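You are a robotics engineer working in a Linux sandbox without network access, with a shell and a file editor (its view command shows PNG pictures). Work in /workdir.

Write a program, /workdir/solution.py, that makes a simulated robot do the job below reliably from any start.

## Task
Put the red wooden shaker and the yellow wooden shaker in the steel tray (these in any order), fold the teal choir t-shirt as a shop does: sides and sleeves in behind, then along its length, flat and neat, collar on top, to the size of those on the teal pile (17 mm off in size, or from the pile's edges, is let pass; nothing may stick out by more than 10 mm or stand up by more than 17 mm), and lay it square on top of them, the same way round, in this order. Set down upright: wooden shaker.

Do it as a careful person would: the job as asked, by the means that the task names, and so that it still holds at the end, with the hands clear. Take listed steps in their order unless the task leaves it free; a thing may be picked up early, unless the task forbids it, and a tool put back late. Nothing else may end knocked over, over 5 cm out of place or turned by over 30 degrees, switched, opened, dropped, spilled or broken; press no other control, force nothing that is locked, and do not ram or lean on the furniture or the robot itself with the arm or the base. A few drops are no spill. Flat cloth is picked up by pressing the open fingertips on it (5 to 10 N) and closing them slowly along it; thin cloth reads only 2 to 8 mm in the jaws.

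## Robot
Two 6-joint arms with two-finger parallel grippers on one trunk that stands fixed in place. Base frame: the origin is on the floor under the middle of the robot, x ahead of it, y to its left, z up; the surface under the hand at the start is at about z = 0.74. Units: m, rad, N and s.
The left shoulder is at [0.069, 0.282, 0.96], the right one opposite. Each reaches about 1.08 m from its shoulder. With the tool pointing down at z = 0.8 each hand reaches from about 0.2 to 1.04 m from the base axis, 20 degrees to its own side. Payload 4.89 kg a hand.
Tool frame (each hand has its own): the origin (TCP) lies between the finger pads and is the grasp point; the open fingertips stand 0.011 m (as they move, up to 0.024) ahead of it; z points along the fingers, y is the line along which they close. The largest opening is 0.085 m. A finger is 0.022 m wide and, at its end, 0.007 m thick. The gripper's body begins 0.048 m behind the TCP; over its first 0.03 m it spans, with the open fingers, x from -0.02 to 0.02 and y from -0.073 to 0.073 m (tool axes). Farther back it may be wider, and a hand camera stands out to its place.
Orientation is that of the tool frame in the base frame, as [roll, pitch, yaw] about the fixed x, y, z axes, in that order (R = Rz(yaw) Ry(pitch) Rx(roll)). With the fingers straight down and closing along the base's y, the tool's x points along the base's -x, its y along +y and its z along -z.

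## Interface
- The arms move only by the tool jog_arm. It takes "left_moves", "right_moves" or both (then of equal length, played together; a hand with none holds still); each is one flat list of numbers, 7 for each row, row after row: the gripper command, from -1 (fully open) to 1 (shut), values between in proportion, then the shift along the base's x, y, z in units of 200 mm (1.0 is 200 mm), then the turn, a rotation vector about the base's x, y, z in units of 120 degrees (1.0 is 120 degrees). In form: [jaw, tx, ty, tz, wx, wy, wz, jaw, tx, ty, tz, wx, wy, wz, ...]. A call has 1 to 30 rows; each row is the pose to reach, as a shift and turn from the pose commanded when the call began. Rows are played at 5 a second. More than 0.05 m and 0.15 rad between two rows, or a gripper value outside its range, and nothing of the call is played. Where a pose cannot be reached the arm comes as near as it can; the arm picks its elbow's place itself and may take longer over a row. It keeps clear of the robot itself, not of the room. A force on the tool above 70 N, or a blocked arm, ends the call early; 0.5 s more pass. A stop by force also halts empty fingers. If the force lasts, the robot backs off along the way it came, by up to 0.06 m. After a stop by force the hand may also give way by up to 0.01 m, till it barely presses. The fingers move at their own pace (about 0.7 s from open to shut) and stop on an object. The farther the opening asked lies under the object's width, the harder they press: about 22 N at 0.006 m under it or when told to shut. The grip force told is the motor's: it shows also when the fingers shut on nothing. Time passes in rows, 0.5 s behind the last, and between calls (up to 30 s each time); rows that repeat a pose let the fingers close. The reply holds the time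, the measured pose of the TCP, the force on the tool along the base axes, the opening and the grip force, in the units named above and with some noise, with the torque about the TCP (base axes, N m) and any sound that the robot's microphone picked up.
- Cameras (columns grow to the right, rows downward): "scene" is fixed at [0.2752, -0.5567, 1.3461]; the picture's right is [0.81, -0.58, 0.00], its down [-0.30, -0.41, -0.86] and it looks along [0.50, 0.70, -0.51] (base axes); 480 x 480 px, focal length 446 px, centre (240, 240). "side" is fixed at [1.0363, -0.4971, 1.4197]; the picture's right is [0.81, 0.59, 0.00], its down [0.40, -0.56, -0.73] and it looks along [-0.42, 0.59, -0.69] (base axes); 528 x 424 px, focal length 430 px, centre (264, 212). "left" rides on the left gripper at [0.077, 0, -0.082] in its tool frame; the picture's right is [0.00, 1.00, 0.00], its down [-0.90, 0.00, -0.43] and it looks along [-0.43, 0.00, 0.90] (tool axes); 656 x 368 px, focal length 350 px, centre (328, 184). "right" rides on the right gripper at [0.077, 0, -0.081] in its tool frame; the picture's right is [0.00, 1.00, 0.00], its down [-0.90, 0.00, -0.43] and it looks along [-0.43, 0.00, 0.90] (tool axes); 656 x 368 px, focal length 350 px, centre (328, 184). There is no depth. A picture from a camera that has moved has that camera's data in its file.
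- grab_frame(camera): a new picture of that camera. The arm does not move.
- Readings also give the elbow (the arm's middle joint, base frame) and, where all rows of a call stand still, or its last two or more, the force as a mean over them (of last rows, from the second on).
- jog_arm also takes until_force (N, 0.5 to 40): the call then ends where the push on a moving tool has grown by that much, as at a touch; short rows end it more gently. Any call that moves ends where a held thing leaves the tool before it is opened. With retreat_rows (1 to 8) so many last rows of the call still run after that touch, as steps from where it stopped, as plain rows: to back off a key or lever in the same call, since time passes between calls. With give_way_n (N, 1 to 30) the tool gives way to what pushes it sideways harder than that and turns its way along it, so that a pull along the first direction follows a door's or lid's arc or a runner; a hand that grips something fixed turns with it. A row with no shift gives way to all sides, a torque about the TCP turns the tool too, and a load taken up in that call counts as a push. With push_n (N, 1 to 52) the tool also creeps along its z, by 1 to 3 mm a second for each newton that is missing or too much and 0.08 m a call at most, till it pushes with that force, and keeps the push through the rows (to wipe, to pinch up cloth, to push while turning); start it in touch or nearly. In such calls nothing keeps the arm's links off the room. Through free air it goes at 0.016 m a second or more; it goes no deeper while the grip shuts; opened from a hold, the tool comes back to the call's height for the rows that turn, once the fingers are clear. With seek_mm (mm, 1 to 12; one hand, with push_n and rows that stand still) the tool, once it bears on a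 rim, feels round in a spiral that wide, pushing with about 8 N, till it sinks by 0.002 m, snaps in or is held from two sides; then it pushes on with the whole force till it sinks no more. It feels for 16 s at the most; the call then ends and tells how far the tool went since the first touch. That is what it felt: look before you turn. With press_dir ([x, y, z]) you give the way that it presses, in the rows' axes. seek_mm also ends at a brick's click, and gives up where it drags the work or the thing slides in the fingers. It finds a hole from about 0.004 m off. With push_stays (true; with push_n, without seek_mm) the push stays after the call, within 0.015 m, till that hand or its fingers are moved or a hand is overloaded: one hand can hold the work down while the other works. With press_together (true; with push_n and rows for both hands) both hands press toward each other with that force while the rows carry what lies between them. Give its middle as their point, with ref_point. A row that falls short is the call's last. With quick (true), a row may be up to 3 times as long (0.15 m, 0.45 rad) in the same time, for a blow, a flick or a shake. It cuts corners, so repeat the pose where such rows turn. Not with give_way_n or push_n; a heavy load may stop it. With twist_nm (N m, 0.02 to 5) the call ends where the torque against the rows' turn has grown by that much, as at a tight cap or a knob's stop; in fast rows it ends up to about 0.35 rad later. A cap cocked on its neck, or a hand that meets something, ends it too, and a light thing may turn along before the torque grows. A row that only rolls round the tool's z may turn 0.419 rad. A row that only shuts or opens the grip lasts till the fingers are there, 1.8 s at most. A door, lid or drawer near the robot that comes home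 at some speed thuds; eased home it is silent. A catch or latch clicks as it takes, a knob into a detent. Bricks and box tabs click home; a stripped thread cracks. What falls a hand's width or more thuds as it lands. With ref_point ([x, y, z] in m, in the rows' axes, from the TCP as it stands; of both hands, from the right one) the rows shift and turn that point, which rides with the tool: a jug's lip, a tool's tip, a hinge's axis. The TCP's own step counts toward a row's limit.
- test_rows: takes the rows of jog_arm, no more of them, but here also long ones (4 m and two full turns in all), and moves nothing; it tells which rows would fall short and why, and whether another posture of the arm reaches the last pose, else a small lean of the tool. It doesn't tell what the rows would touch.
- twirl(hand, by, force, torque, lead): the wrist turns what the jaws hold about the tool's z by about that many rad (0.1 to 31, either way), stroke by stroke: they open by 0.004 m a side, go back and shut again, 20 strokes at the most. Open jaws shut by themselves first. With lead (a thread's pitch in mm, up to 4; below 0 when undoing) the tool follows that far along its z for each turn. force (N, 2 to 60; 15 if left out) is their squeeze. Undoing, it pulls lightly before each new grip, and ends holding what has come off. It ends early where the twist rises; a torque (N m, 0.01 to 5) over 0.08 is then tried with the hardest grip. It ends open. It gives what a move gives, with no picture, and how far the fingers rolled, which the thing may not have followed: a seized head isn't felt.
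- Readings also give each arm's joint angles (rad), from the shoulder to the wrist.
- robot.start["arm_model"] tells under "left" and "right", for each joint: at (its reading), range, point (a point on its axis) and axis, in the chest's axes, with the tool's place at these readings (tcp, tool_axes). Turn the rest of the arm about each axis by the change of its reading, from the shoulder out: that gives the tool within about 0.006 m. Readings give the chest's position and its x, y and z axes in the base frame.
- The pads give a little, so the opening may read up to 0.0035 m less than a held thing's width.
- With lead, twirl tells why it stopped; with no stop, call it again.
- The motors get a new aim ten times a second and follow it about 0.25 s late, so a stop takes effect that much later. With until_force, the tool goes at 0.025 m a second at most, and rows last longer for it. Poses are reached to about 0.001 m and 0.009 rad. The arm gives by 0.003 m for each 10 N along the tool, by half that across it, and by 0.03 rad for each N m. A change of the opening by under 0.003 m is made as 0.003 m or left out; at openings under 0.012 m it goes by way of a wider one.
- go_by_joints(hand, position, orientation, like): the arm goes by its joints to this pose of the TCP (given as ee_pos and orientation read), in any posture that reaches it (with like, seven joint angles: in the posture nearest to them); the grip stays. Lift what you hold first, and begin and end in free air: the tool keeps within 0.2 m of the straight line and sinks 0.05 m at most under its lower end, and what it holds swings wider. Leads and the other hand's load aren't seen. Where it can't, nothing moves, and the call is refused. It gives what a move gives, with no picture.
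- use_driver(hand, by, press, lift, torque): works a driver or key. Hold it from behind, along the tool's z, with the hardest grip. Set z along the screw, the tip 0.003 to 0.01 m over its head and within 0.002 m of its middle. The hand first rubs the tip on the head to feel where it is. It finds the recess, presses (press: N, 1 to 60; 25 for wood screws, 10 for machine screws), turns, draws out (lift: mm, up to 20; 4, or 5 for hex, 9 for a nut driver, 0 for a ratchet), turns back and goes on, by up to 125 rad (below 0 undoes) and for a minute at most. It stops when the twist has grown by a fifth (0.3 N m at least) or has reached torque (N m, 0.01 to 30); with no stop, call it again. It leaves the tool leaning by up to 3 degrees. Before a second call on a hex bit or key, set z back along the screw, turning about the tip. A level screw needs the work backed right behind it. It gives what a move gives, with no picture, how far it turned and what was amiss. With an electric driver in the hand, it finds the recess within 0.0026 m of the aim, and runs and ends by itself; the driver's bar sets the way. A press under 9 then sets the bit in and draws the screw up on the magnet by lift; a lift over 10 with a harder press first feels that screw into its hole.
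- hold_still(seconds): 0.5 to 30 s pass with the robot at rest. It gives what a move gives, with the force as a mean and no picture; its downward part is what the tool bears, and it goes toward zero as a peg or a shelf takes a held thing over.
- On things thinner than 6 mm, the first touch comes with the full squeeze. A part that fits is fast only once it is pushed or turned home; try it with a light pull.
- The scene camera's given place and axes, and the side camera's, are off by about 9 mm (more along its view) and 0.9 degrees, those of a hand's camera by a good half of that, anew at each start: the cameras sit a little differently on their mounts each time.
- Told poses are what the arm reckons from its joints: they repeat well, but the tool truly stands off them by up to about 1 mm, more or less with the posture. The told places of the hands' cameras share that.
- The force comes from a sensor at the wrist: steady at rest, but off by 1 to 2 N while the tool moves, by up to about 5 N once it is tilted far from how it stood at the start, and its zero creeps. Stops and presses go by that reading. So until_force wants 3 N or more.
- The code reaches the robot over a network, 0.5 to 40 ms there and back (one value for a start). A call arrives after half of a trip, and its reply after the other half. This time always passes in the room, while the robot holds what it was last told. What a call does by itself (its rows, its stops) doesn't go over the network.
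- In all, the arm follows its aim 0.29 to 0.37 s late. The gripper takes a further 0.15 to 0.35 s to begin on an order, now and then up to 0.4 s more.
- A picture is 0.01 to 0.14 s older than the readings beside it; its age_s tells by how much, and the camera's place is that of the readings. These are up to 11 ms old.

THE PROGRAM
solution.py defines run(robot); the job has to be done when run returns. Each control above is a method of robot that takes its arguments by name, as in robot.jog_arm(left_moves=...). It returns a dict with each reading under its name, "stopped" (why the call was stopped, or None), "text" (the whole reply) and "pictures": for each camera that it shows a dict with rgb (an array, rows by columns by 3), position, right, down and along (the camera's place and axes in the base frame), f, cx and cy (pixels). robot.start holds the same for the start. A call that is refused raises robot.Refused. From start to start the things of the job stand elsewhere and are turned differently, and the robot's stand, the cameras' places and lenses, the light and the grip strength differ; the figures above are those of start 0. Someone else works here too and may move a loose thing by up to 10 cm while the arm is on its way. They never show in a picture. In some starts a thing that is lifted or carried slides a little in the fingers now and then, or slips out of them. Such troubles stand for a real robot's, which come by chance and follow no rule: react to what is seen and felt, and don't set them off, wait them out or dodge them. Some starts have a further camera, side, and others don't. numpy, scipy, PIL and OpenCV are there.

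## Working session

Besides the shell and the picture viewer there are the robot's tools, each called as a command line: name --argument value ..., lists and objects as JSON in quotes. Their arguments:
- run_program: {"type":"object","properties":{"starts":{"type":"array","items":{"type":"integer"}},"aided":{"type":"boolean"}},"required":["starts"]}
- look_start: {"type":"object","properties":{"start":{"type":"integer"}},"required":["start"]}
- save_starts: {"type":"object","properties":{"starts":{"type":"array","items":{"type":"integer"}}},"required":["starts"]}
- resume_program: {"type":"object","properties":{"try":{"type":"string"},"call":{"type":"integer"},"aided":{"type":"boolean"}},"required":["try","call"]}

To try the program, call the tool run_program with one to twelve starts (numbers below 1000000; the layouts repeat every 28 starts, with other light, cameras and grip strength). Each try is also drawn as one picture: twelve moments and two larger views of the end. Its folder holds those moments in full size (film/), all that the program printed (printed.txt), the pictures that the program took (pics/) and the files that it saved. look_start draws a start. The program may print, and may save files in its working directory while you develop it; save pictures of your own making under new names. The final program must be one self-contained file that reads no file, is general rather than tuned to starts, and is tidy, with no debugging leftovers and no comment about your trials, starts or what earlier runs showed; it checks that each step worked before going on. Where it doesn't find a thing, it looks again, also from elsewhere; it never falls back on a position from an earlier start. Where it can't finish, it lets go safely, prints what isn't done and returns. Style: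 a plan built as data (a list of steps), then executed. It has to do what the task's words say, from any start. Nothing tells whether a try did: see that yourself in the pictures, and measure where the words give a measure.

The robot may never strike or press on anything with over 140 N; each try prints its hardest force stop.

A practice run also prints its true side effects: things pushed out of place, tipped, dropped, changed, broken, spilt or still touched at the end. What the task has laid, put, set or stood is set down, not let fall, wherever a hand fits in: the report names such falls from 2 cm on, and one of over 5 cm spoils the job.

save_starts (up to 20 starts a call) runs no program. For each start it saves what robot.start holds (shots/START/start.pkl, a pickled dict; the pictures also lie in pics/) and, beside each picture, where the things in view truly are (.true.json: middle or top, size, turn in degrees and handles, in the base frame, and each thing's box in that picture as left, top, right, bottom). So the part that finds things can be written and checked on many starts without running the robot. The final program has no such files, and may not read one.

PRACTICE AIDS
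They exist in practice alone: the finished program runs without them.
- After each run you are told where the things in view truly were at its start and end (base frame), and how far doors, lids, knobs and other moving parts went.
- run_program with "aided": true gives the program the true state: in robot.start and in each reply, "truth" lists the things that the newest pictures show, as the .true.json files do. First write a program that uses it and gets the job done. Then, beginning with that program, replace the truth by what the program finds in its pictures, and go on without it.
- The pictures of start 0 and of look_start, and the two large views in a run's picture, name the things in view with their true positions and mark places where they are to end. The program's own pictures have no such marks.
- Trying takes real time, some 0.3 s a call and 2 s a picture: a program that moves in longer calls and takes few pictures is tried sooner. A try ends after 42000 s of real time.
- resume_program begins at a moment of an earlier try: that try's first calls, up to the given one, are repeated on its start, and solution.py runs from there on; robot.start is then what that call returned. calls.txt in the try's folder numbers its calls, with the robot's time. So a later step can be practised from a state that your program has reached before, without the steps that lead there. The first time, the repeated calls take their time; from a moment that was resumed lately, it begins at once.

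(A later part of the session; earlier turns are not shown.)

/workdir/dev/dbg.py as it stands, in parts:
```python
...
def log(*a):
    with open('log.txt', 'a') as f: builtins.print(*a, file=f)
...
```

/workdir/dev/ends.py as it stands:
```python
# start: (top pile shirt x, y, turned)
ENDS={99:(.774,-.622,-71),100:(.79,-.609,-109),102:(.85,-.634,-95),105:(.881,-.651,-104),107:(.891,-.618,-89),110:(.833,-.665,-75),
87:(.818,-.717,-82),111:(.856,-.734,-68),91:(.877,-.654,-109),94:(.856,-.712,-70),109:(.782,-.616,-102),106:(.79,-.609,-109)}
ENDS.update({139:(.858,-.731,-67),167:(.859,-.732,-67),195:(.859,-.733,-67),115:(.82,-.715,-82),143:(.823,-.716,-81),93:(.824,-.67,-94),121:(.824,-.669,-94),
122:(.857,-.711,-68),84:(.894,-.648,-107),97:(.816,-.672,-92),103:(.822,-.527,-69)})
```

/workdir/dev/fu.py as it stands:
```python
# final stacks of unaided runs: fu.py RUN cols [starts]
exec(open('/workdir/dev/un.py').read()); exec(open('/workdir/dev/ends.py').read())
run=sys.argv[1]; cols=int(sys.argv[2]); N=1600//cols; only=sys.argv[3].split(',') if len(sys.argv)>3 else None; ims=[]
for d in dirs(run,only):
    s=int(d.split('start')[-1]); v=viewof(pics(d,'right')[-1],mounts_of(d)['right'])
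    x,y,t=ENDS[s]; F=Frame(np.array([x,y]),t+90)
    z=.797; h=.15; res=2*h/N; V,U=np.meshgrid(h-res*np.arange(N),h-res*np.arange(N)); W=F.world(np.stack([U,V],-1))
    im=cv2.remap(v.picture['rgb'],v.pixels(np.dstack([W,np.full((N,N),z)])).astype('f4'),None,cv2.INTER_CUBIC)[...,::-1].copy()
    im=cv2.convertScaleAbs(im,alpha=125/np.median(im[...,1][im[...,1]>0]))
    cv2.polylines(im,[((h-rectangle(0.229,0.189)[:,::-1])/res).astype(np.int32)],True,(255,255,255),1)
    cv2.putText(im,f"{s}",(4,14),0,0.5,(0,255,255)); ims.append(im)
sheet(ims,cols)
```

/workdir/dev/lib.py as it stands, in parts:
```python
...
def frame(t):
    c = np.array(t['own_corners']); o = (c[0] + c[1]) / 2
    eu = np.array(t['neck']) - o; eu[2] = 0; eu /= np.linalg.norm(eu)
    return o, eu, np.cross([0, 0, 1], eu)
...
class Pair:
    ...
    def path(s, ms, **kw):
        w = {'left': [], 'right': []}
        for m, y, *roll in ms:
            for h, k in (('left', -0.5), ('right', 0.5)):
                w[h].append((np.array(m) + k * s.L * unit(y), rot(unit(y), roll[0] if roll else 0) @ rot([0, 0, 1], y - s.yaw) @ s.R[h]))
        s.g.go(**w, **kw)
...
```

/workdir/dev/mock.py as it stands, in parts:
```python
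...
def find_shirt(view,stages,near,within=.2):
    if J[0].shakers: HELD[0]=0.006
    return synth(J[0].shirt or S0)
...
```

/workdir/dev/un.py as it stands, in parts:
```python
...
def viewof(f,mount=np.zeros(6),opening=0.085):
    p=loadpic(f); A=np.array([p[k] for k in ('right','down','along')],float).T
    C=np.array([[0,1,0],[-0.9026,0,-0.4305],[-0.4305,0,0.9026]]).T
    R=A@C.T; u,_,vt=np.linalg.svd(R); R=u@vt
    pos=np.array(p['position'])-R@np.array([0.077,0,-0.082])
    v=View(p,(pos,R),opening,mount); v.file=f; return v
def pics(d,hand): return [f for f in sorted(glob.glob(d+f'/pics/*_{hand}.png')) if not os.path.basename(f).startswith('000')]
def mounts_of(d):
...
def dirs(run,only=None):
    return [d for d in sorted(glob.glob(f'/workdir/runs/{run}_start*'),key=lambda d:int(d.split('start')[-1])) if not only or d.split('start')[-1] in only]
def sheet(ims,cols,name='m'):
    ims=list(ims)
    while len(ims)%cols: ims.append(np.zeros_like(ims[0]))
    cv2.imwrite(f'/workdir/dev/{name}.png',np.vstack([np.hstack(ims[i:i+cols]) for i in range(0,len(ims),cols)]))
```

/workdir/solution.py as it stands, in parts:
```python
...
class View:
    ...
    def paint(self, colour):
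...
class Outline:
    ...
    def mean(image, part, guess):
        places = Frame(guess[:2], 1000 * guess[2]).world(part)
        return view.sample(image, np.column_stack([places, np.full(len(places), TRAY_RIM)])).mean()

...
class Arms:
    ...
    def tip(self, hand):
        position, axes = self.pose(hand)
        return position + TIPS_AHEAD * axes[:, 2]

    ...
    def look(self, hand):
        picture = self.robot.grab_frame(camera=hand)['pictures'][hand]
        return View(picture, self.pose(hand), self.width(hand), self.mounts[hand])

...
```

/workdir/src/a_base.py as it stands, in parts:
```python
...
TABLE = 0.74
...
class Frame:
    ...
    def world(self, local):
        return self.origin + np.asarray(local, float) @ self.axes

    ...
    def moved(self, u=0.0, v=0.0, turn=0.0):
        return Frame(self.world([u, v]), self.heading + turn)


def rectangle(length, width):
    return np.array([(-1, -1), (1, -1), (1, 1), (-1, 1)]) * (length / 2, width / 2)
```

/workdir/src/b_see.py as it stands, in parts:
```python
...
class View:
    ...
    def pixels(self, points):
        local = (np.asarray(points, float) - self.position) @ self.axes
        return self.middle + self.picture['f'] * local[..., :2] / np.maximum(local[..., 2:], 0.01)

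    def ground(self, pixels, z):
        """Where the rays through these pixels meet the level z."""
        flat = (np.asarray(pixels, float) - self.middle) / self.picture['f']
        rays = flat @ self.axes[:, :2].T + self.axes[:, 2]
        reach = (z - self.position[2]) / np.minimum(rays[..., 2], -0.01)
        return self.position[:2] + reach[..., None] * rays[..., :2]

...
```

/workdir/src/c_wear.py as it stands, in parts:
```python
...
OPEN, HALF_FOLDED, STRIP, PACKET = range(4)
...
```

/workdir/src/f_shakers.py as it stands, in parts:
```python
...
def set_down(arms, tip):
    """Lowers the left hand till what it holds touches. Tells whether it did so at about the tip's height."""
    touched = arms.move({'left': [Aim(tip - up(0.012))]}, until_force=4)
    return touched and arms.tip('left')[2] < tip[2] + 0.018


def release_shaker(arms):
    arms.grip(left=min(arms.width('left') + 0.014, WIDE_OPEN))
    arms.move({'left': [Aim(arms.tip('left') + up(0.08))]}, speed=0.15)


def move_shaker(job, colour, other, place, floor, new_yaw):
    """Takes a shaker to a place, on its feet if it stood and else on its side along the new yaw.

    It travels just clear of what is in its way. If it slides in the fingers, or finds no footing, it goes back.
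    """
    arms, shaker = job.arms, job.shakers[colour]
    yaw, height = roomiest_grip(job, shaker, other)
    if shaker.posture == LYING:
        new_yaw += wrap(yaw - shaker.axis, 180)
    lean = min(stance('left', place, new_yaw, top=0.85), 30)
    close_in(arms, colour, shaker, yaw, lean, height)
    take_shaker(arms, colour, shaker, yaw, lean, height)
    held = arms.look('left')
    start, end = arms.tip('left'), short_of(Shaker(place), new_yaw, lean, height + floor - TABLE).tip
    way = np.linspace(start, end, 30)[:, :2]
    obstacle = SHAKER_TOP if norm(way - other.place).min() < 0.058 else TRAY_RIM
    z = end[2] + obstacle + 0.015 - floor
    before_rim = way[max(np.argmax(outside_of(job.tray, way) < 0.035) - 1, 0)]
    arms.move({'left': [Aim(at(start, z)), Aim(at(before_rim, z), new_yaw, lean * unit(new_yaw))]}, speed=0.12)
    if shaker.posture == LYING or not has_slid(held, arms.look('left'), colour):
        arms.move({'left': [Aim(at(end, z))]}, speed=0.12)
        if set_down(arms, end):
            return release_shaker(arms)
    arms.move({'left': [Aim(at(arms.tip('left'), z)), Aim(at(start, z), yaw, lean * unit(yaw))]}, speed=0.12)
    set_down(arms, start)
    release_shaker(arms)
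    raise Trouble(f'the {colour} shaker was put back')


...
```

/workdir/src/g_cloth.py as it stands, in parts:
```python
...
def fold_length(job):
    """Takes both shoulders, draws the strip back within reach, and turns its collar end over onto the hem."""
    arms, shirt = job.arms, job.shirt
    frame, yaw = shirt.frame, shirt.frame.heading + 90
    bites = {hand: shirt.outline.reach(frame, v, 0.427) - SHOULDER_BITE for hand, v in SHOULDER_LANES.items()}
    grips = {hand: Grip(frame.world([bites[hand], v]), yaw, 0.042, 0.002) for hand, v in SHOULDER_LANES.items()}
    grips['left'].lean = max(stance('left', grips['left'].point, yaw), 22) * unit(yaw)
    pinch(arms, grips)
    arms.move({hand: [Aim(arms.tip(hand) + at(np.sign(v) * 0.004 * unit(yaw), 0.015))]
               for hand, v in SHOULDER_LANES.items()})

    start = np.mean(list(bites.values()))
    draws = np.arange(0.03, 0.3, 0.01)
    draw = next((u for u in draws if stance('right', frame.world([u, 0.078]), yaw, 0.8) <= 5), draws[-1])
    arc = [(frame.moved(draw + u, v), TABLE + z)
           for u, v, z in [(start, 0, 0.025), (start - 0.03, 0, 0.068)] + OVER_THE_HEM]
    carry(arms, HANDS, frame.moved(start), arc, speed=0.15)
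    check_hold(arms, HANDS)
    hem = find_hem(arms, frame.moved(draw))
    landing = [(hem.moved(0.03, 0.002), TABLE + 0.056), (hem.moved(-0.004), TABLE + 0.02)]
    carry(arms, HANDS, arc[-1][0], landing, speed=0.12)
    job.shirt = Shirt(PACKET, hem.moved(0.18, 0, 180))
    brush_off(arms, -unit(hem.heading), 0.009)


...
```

View /workdir/dev/m.png

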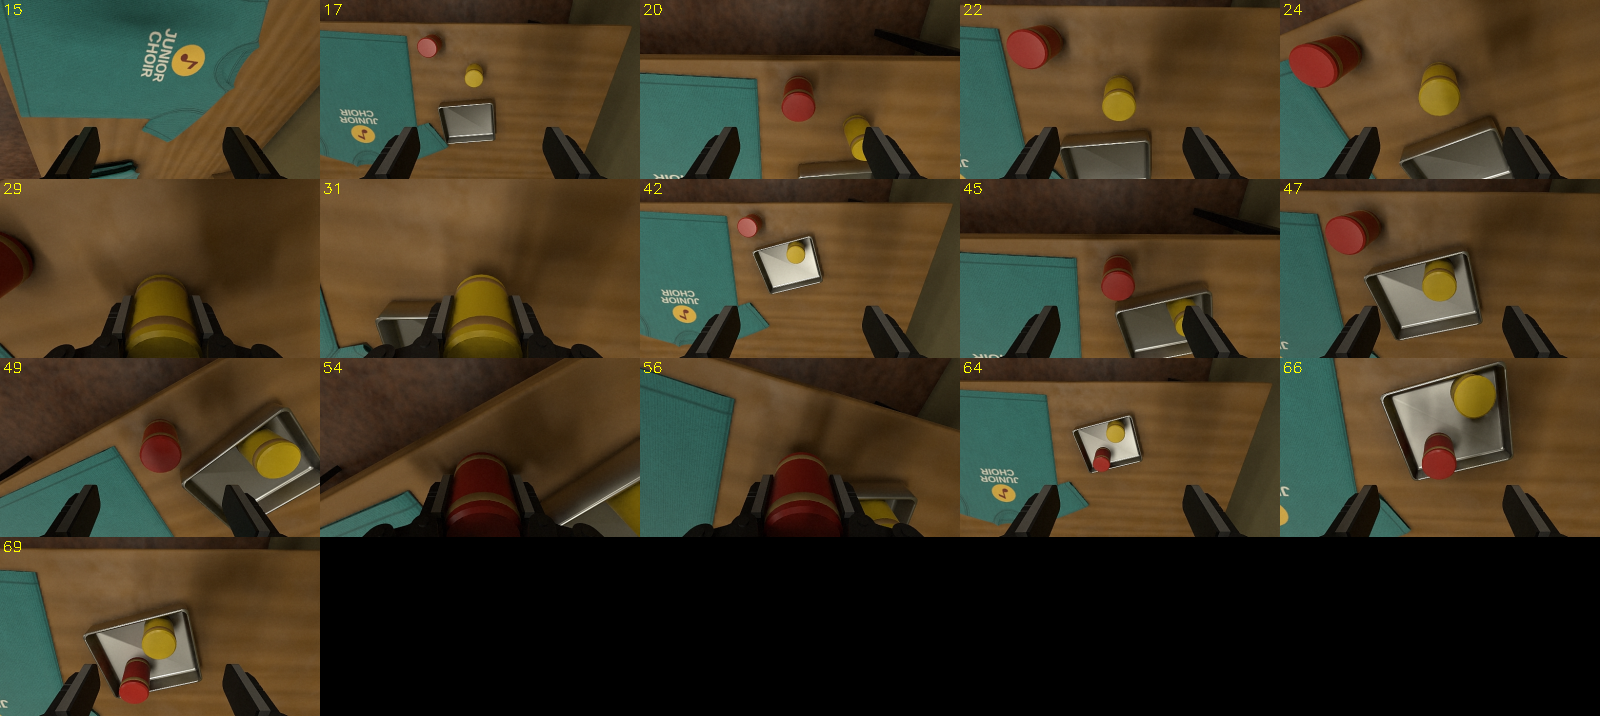

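View /workdir/runs/038_start300/film.png

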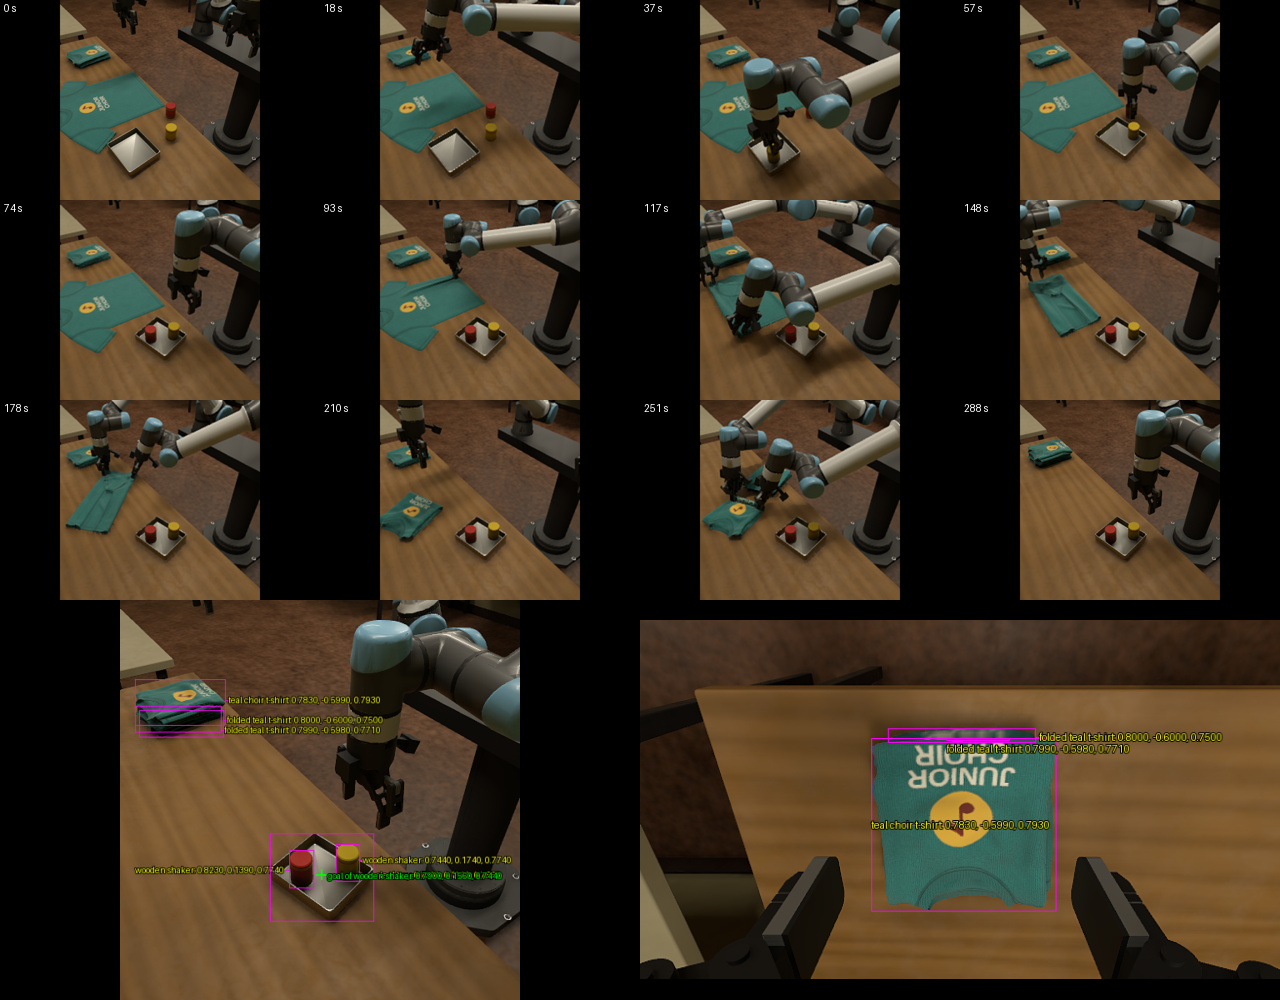

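```bash
cd /workdir && cat >> dev/ends.py <<'EOF'
ENDS.update({281:(.754,-.593,-87),282:(.861,-.584,-106),284:(.892,-.64,-96),285:(.854,-.658,-113),286:(.911,-.607,-78),288:(.842,-.636,-117),
291:(.81,-.666,-86),292:(.925,-.606,-105),294:(.913,-.604,-101),297:(.833,-.62,-89),300:(.799,-.598,-86),304:(.848,-.584,-120)})
EOF
python dev/fu.py 038 4
```

```text
(no output)
```

View /workdir/dev/m.png

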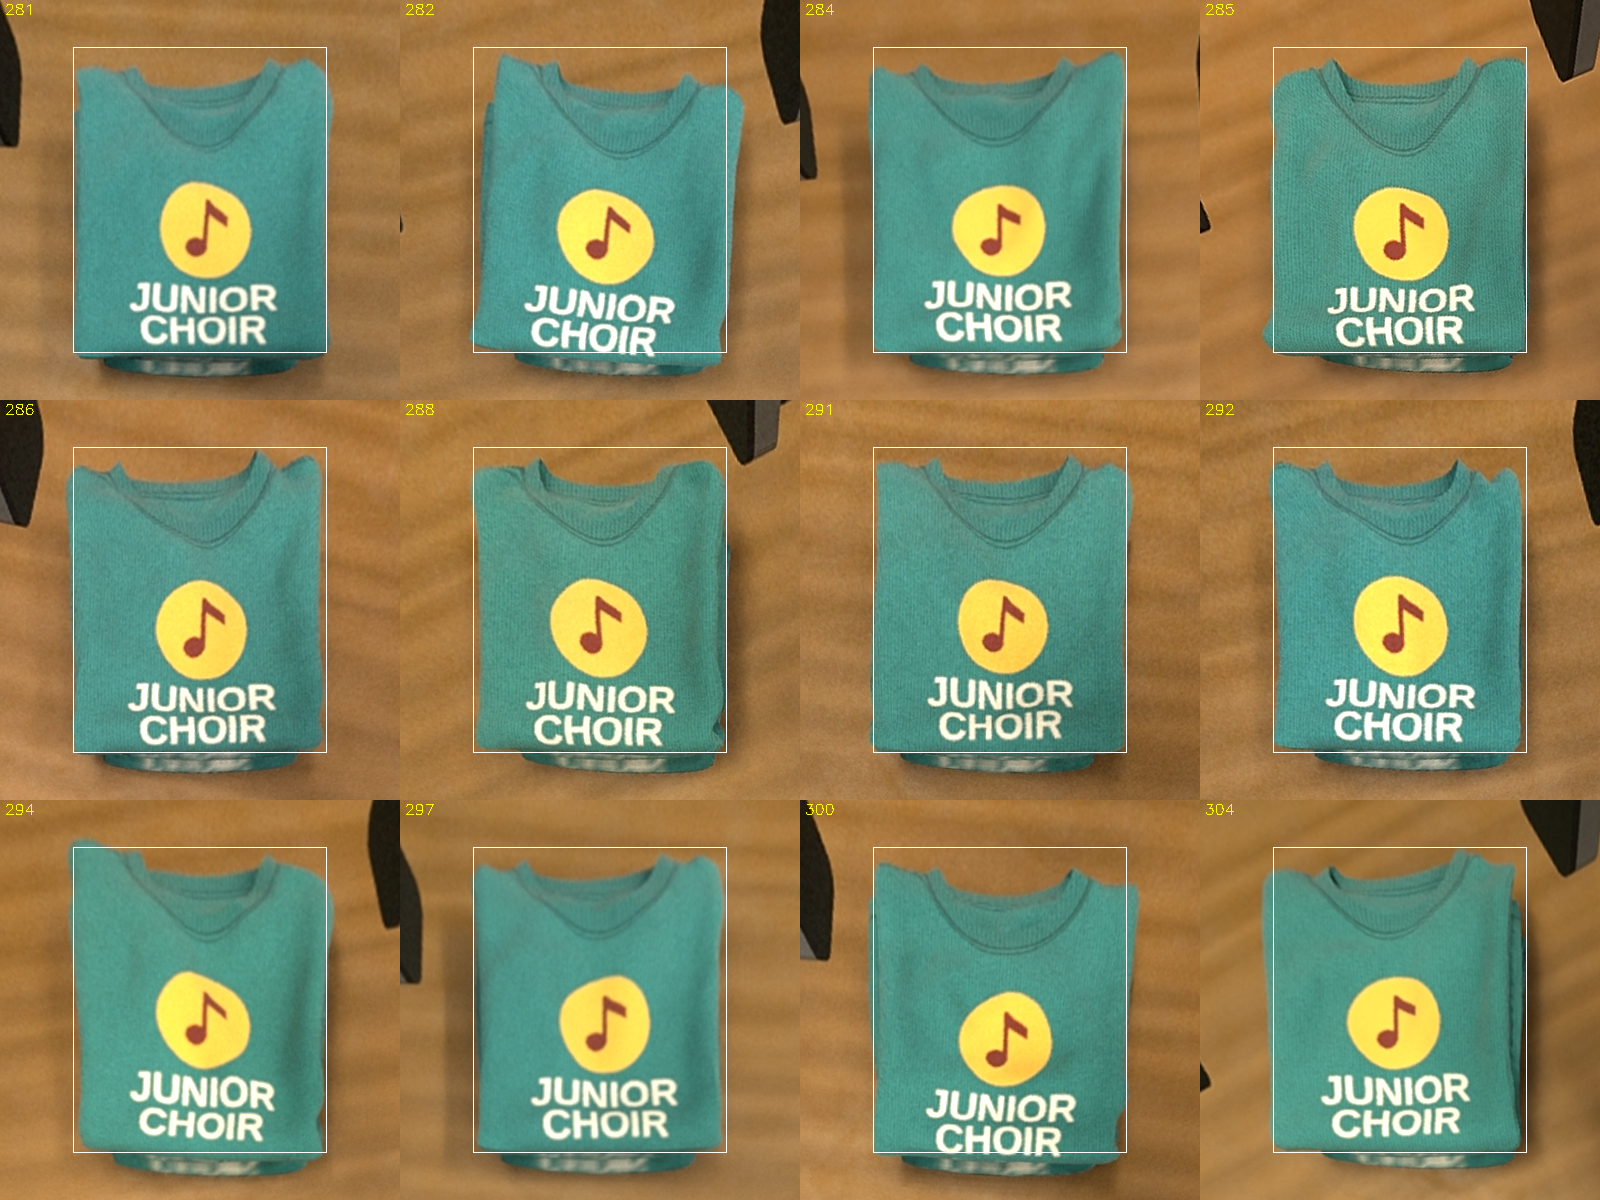

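```bash
cd /workdir && cat dev/t37.py; cat dev/t39.py; python dev/t37.py 038 282 12 4
```

```text
# last N right pictures of a start, cropped round the teal: t37.py RUN start N cols
exec(open('/workdir/dev/un.py').read())
d=dirs(sys.argv[1],[sys.argv[2]])[0]; n=int(sys.argv[3]); cols=int(sys.argv[4]); N=1600//cols; ims=[]
for f in sorted(pics(d,'right')+pics(d,'left'))[-n:]:
    v=viewof(f); cs=v.cloth()
    if not cs: continue
    c=min(cs,key=lambda c:norm(c.mean(0)-(328,184))); x,y,w,h=cv2.boundingRect(c); k=N/(1.15*max(w,h))
    o=cv2.warpAffine(v.picture['rgb'][...,::-1],np.array([[k,0,N/2-k*(x+w/2)],[0,k,N/2-k*(y+h/2)]]),(N,N),flags=cv2.INTER_CUBIC)
    o=cv2.convertScaleAbs(o,alpha=125/np.median(o[...,1][o[...,1]>0]))
    cv2.putText(o,os.path.basename(f),(2,14),0,.5,(0,255,255)); ims.append(o)
sheet(ims,cols)
# all right pictures between the fold start and length fold, rectified: t39.py RUN starts
exec(open('/workdir/dev/un.py').read())
B=[]
for d in dirs(sys.argv[1],sys.argv[2].split(',')):
    s=d.split('start')[-1]; M=mounts_of(d); allp=sorted(pics(d,'right')+pics(d,'left')); num=lambda f:int(os.path.basename(f)[:3])
    i=[i for i in range(len(allp)-1) if 'left' in allp[i] and 'right' in allp[i+1] and num(allp[i+1])==num(allp[i])+1][-1]
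    for f in (allp[i-5],allp[i-3],allp[i-1]):
        v=viewof(f,M['right']); sh=find_shirt(v,[HALF_FOLDED,STRIP],v.ground(np.array([328,184.]),TABLE),.3); F=sh.frame
        res=.001; U,V=np.meshgrid(np.arange(-.03,.5,res),.12-np.arange(0,.39,res)); W=F.world(np.stack([U,V],-1))
        im=cv2.remap(v.picture['rgb'],v.pixels(np.dstack([W,np.full(U.shape,TABLE+.006)])).astype('f4'),None,cv2.INTER_CUBIC)[...,::-1].copy()
        im=cv2.convertScaleAbs(im,alpha=125/np.median(im[...,1][im[...,1]>0]))
        P=lambda p:np.round(np.stack([(np.array(p)[...,0]+.03)/res,(.12-np.array(p)[...,1])/res],-1)).astype(np.int32)
        cv2.polylines(im,[P(SHAPES[sh.stage])],True,(255,255,255),1)
        cv2.putText(im,f'{s} {num(f)} {F.origin.round(3)} {F.heading:.0f}',(2,14),0,.5,(0,255,255)); B.append(im)
sheet(B,3)
```

View /workdir/dev/m.png

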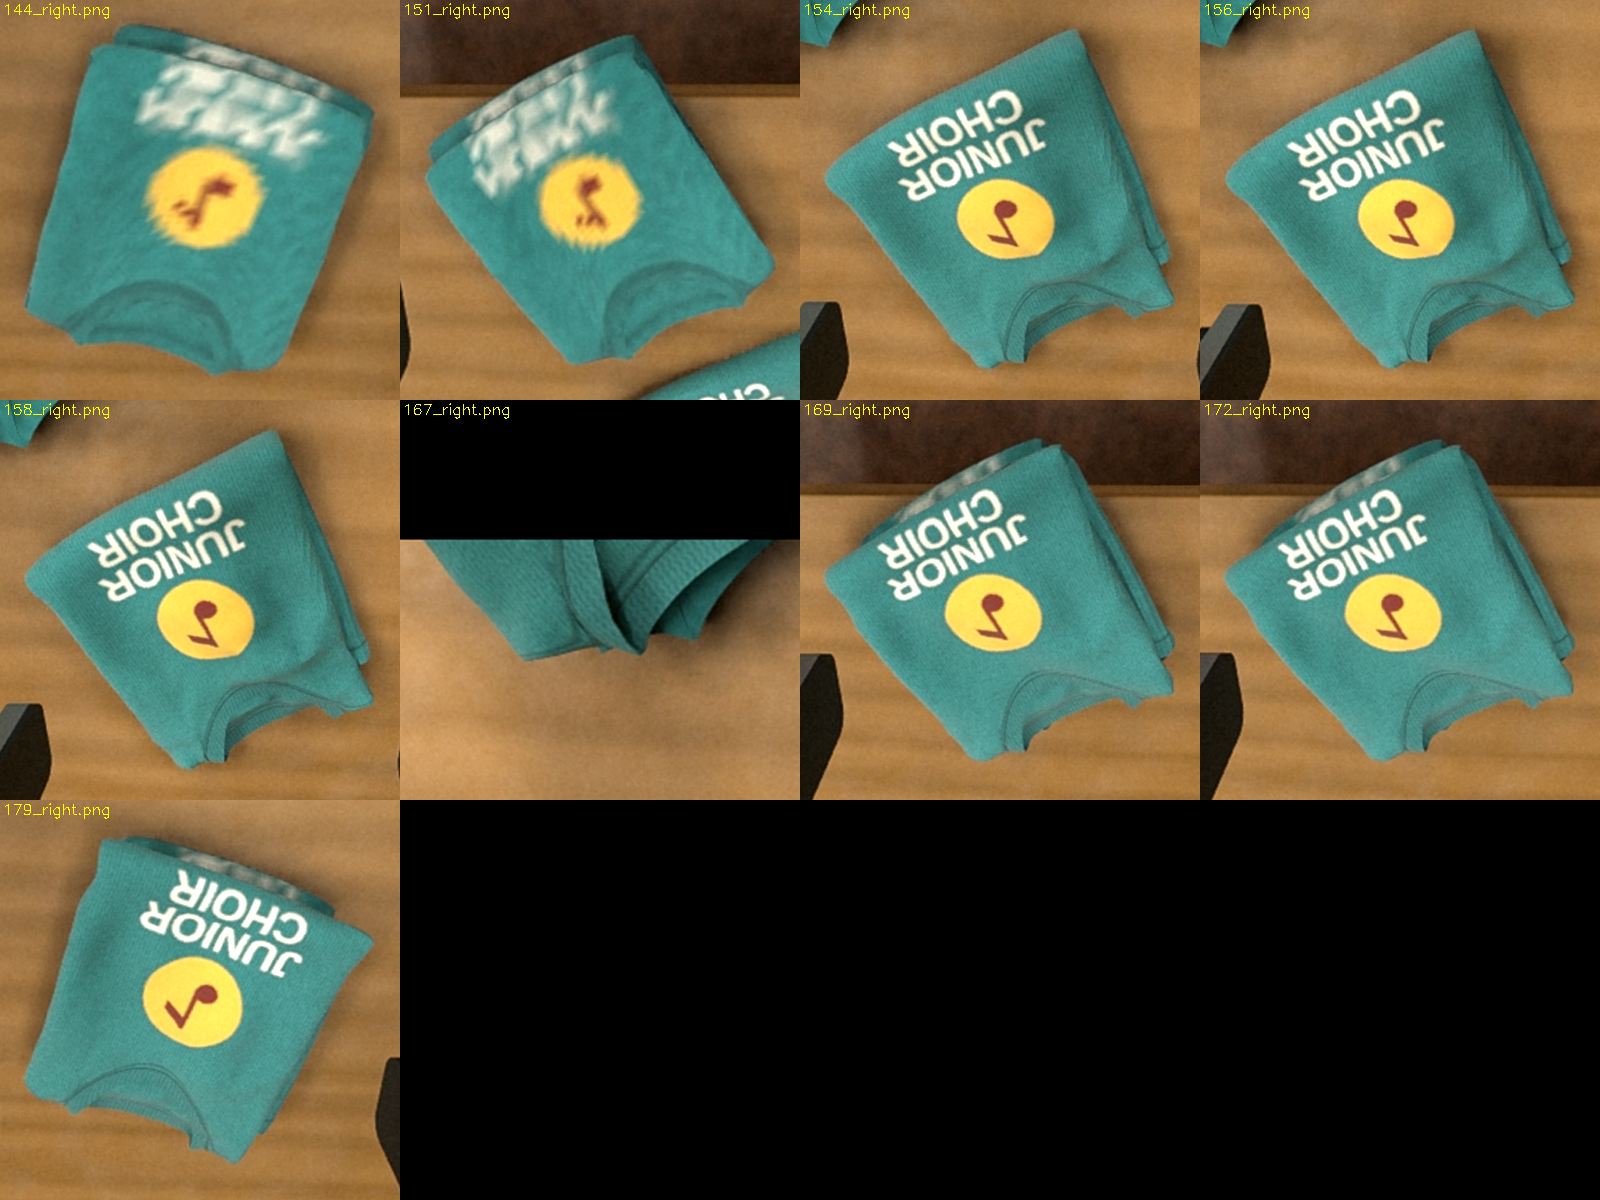

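```bash
cd /workdir && cat > dev/t56.py <<'EOF'
# packets after the length fold (row 1) and before laying (row 2): t56.py RUN [starts]
exec(open('/workdir/dev/un.py').read())
only=sys.argv[2].split(',') if len(sys.argv)>2 else None
A,B=[],[]; N=266
for d in dirs(sys.argv[1],only):
    s=d.split('start')[-1]; M=mounts_of(d); allp=sorted(pics(d,'right')+pics(d,'left')); num=lambda f:int(os.path.basename(f)[:3])
    i=[i for i in range(len(allp)-1) if 'left' in allp[i] and 'right' in allp[i+1] and num(allp[i+1])==num(allp[i])+1][-1]
    found=[]
    for f in allp[i+2:]:
        if 'right' not in f: continue
        v=viewof(f,M['right'])
        if abs(v.position[2]-TABLE-.33)>.02: continue
        try: sh=find_shirt(v,[PACKET],v.ground(np.array([328,184.]),TABLE),.15)
        except Trouble: sh=None
        if sh: found.append((f,v,sh))
    for L,(f,v,sh) in ((A,found[0]),(B,found[-1])):
        F=sh.frame.moved(.11); h=.14; res=2*h/N; V,U=np.meshgrid(h-res*np.arange(N),h-res*np.arange(N)); W=F.world(np.stack([U,V],-1))
        im=cv2.remap(v.picture['rgb'],v.pixels(np.dstack([W,np.full((N,N),TABLE+.012)])).astype('f4'),None,cv2.INTER_CUBIC)[...,::-1].copy()
        im=cv2.convertScaleAbs(im,alpha=135/np.median(im[...,1][im[...,1]>0]))
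        cv2.polylines(im,[((h-(rectangle(0.229,0.189)+(.0045,0))[:,::-1])/res).astype(np.int32)],True,(255,255,255),1)
        cv2.putText(im,f"{s} {num(f)} {sh.frame.heading:.0f}",(4,14),0,0.5,(0,255,255)); L.append(im)
out=[]
for k in range(0,len(A),6):
    for L in (A,B): r=L[k:k+6]; out+=r+[np.zeros_like(r[0])]*(6-len(r))
sheet(out,6)
EOF
python dev/t56.py 038
```

```text
(no output)
```

View /workdir/dev/m.png

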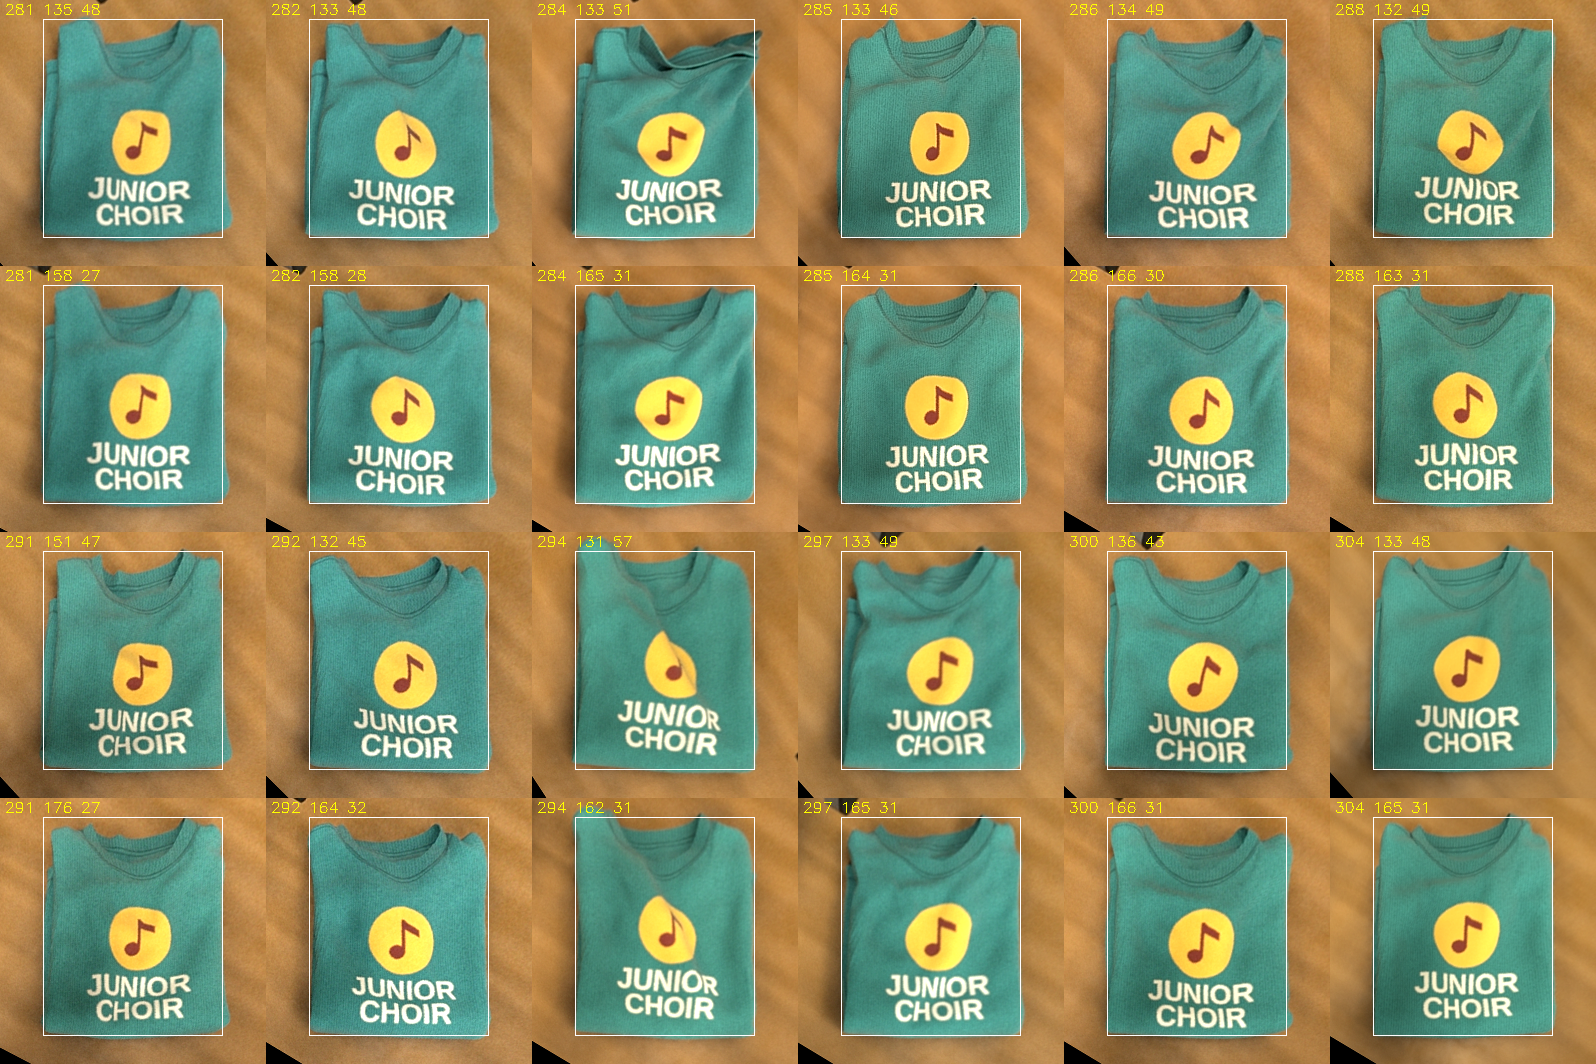

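```bash
cd /workdir && sed -e 's/for L in (A,B): r=/for L in (B,): r=/' dev/t56.py > dev/t57.py && python dev/t57.py 030 && cp dev/m.png dev/m1.png && python dev/t57.py 031 139,167,195,115,143,93,121,122,84,97,103 && python -c "
import cv2,numpy as np
cv2.imwrite('/workdir/dev/m.png',np.vstack([cv2.imread('/workdir/dev/m1.png'),cv2.imread('/workdir/dev/m.png')]))"
```

```text
(no output)
```

View /workdir/dev/m.png

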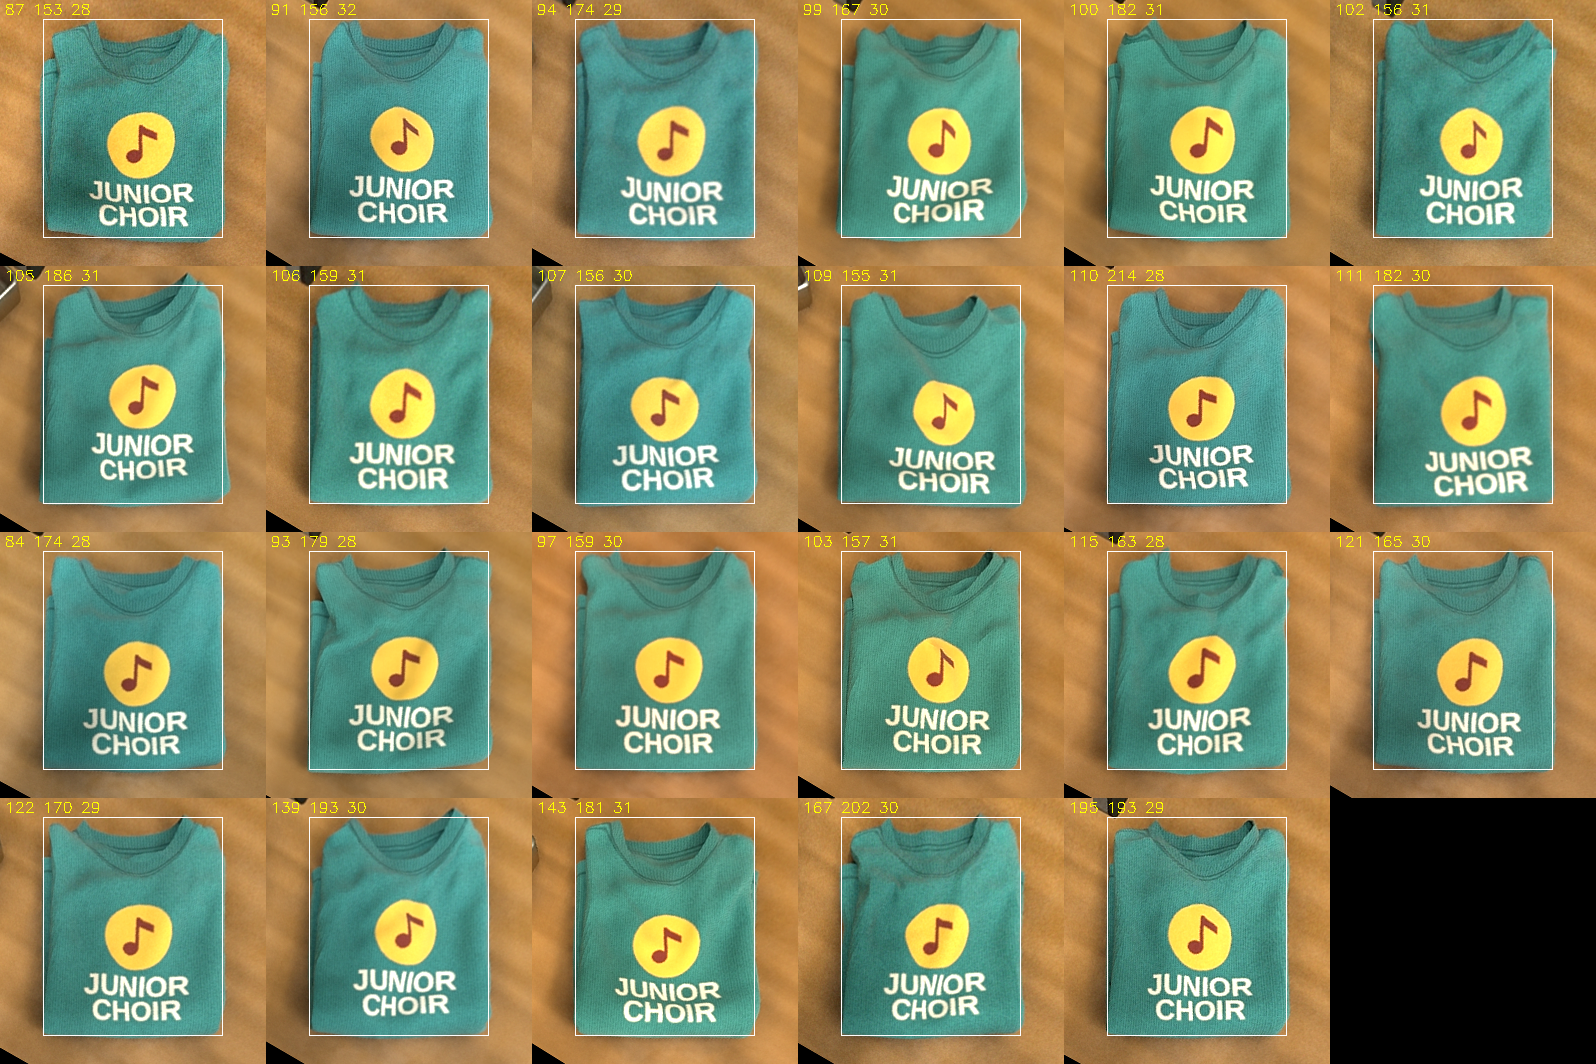

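```bash
cd /workdir && python - <<'EOF'
def edit(p,*pairs):
    s=open(p).read()
    for a,b in pairs:
        assert s.count(a)==1,(a,s.count(a)); s=s.replace(a,b)
    open(p,'w').write(s)
edit('src/f_shakers.py',('''        if set_down(arms, end):
            return release_shaker(arms)
''','''        if set_down(arms, end) or has_slid(held, arms.look('left'), colour):
            return release_shaker(arms)
        z += max(arms.tip('left')[2] - end[2], 0)
'''),('''    It travels just clear of what is in its way. If it slides in the fingers, or finds no footing, it goes back.
''','''    It travels just clear of what is in its way. If it slides in the fingers before the tray's rim, or comes down
    on something other than the floor, it goes back.
'''))
edit('src/g_cloth.py',("landing = [(hem.moved(0.03, 0.002), TABLE + 0.056), (hem.moved(-0.004), TABLE + 0.02)]",
"landing = [(hem.moved(0.03, -0.001), TABLE + 0.056), (hem.moved(-0.004, -0.003), TABLE + 0.02)]"))
EOF
cat src/*.py > solution.py; awk 'length>120' solution.py; python dev/mock.py 0 9 24
cat src/*.py dev/dbg.py > solution.py; cat >> solution.py <<'EOF'

PLAN = PLAN[:2]
_hs = has_slid
def has_slid(before, after, colour):
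    middle = int(before.middle[0])
    was, now = (view.paint(colour)[120:-3, middle - 20:middle + 21].mean(axis=1) for view in (before, after))
    log('     SLID rows', min(range(80), key=lambda rows: abs(was[rows:] - now[:len(now) - rows]).mean()))
    return _hs(before, after, colour)
EOF
```

```text
0 The job is done.
   calls 115 t 226
9 The job is done.
   calls 115 t 225
24 The job is done.
   calls 108 t 215
```

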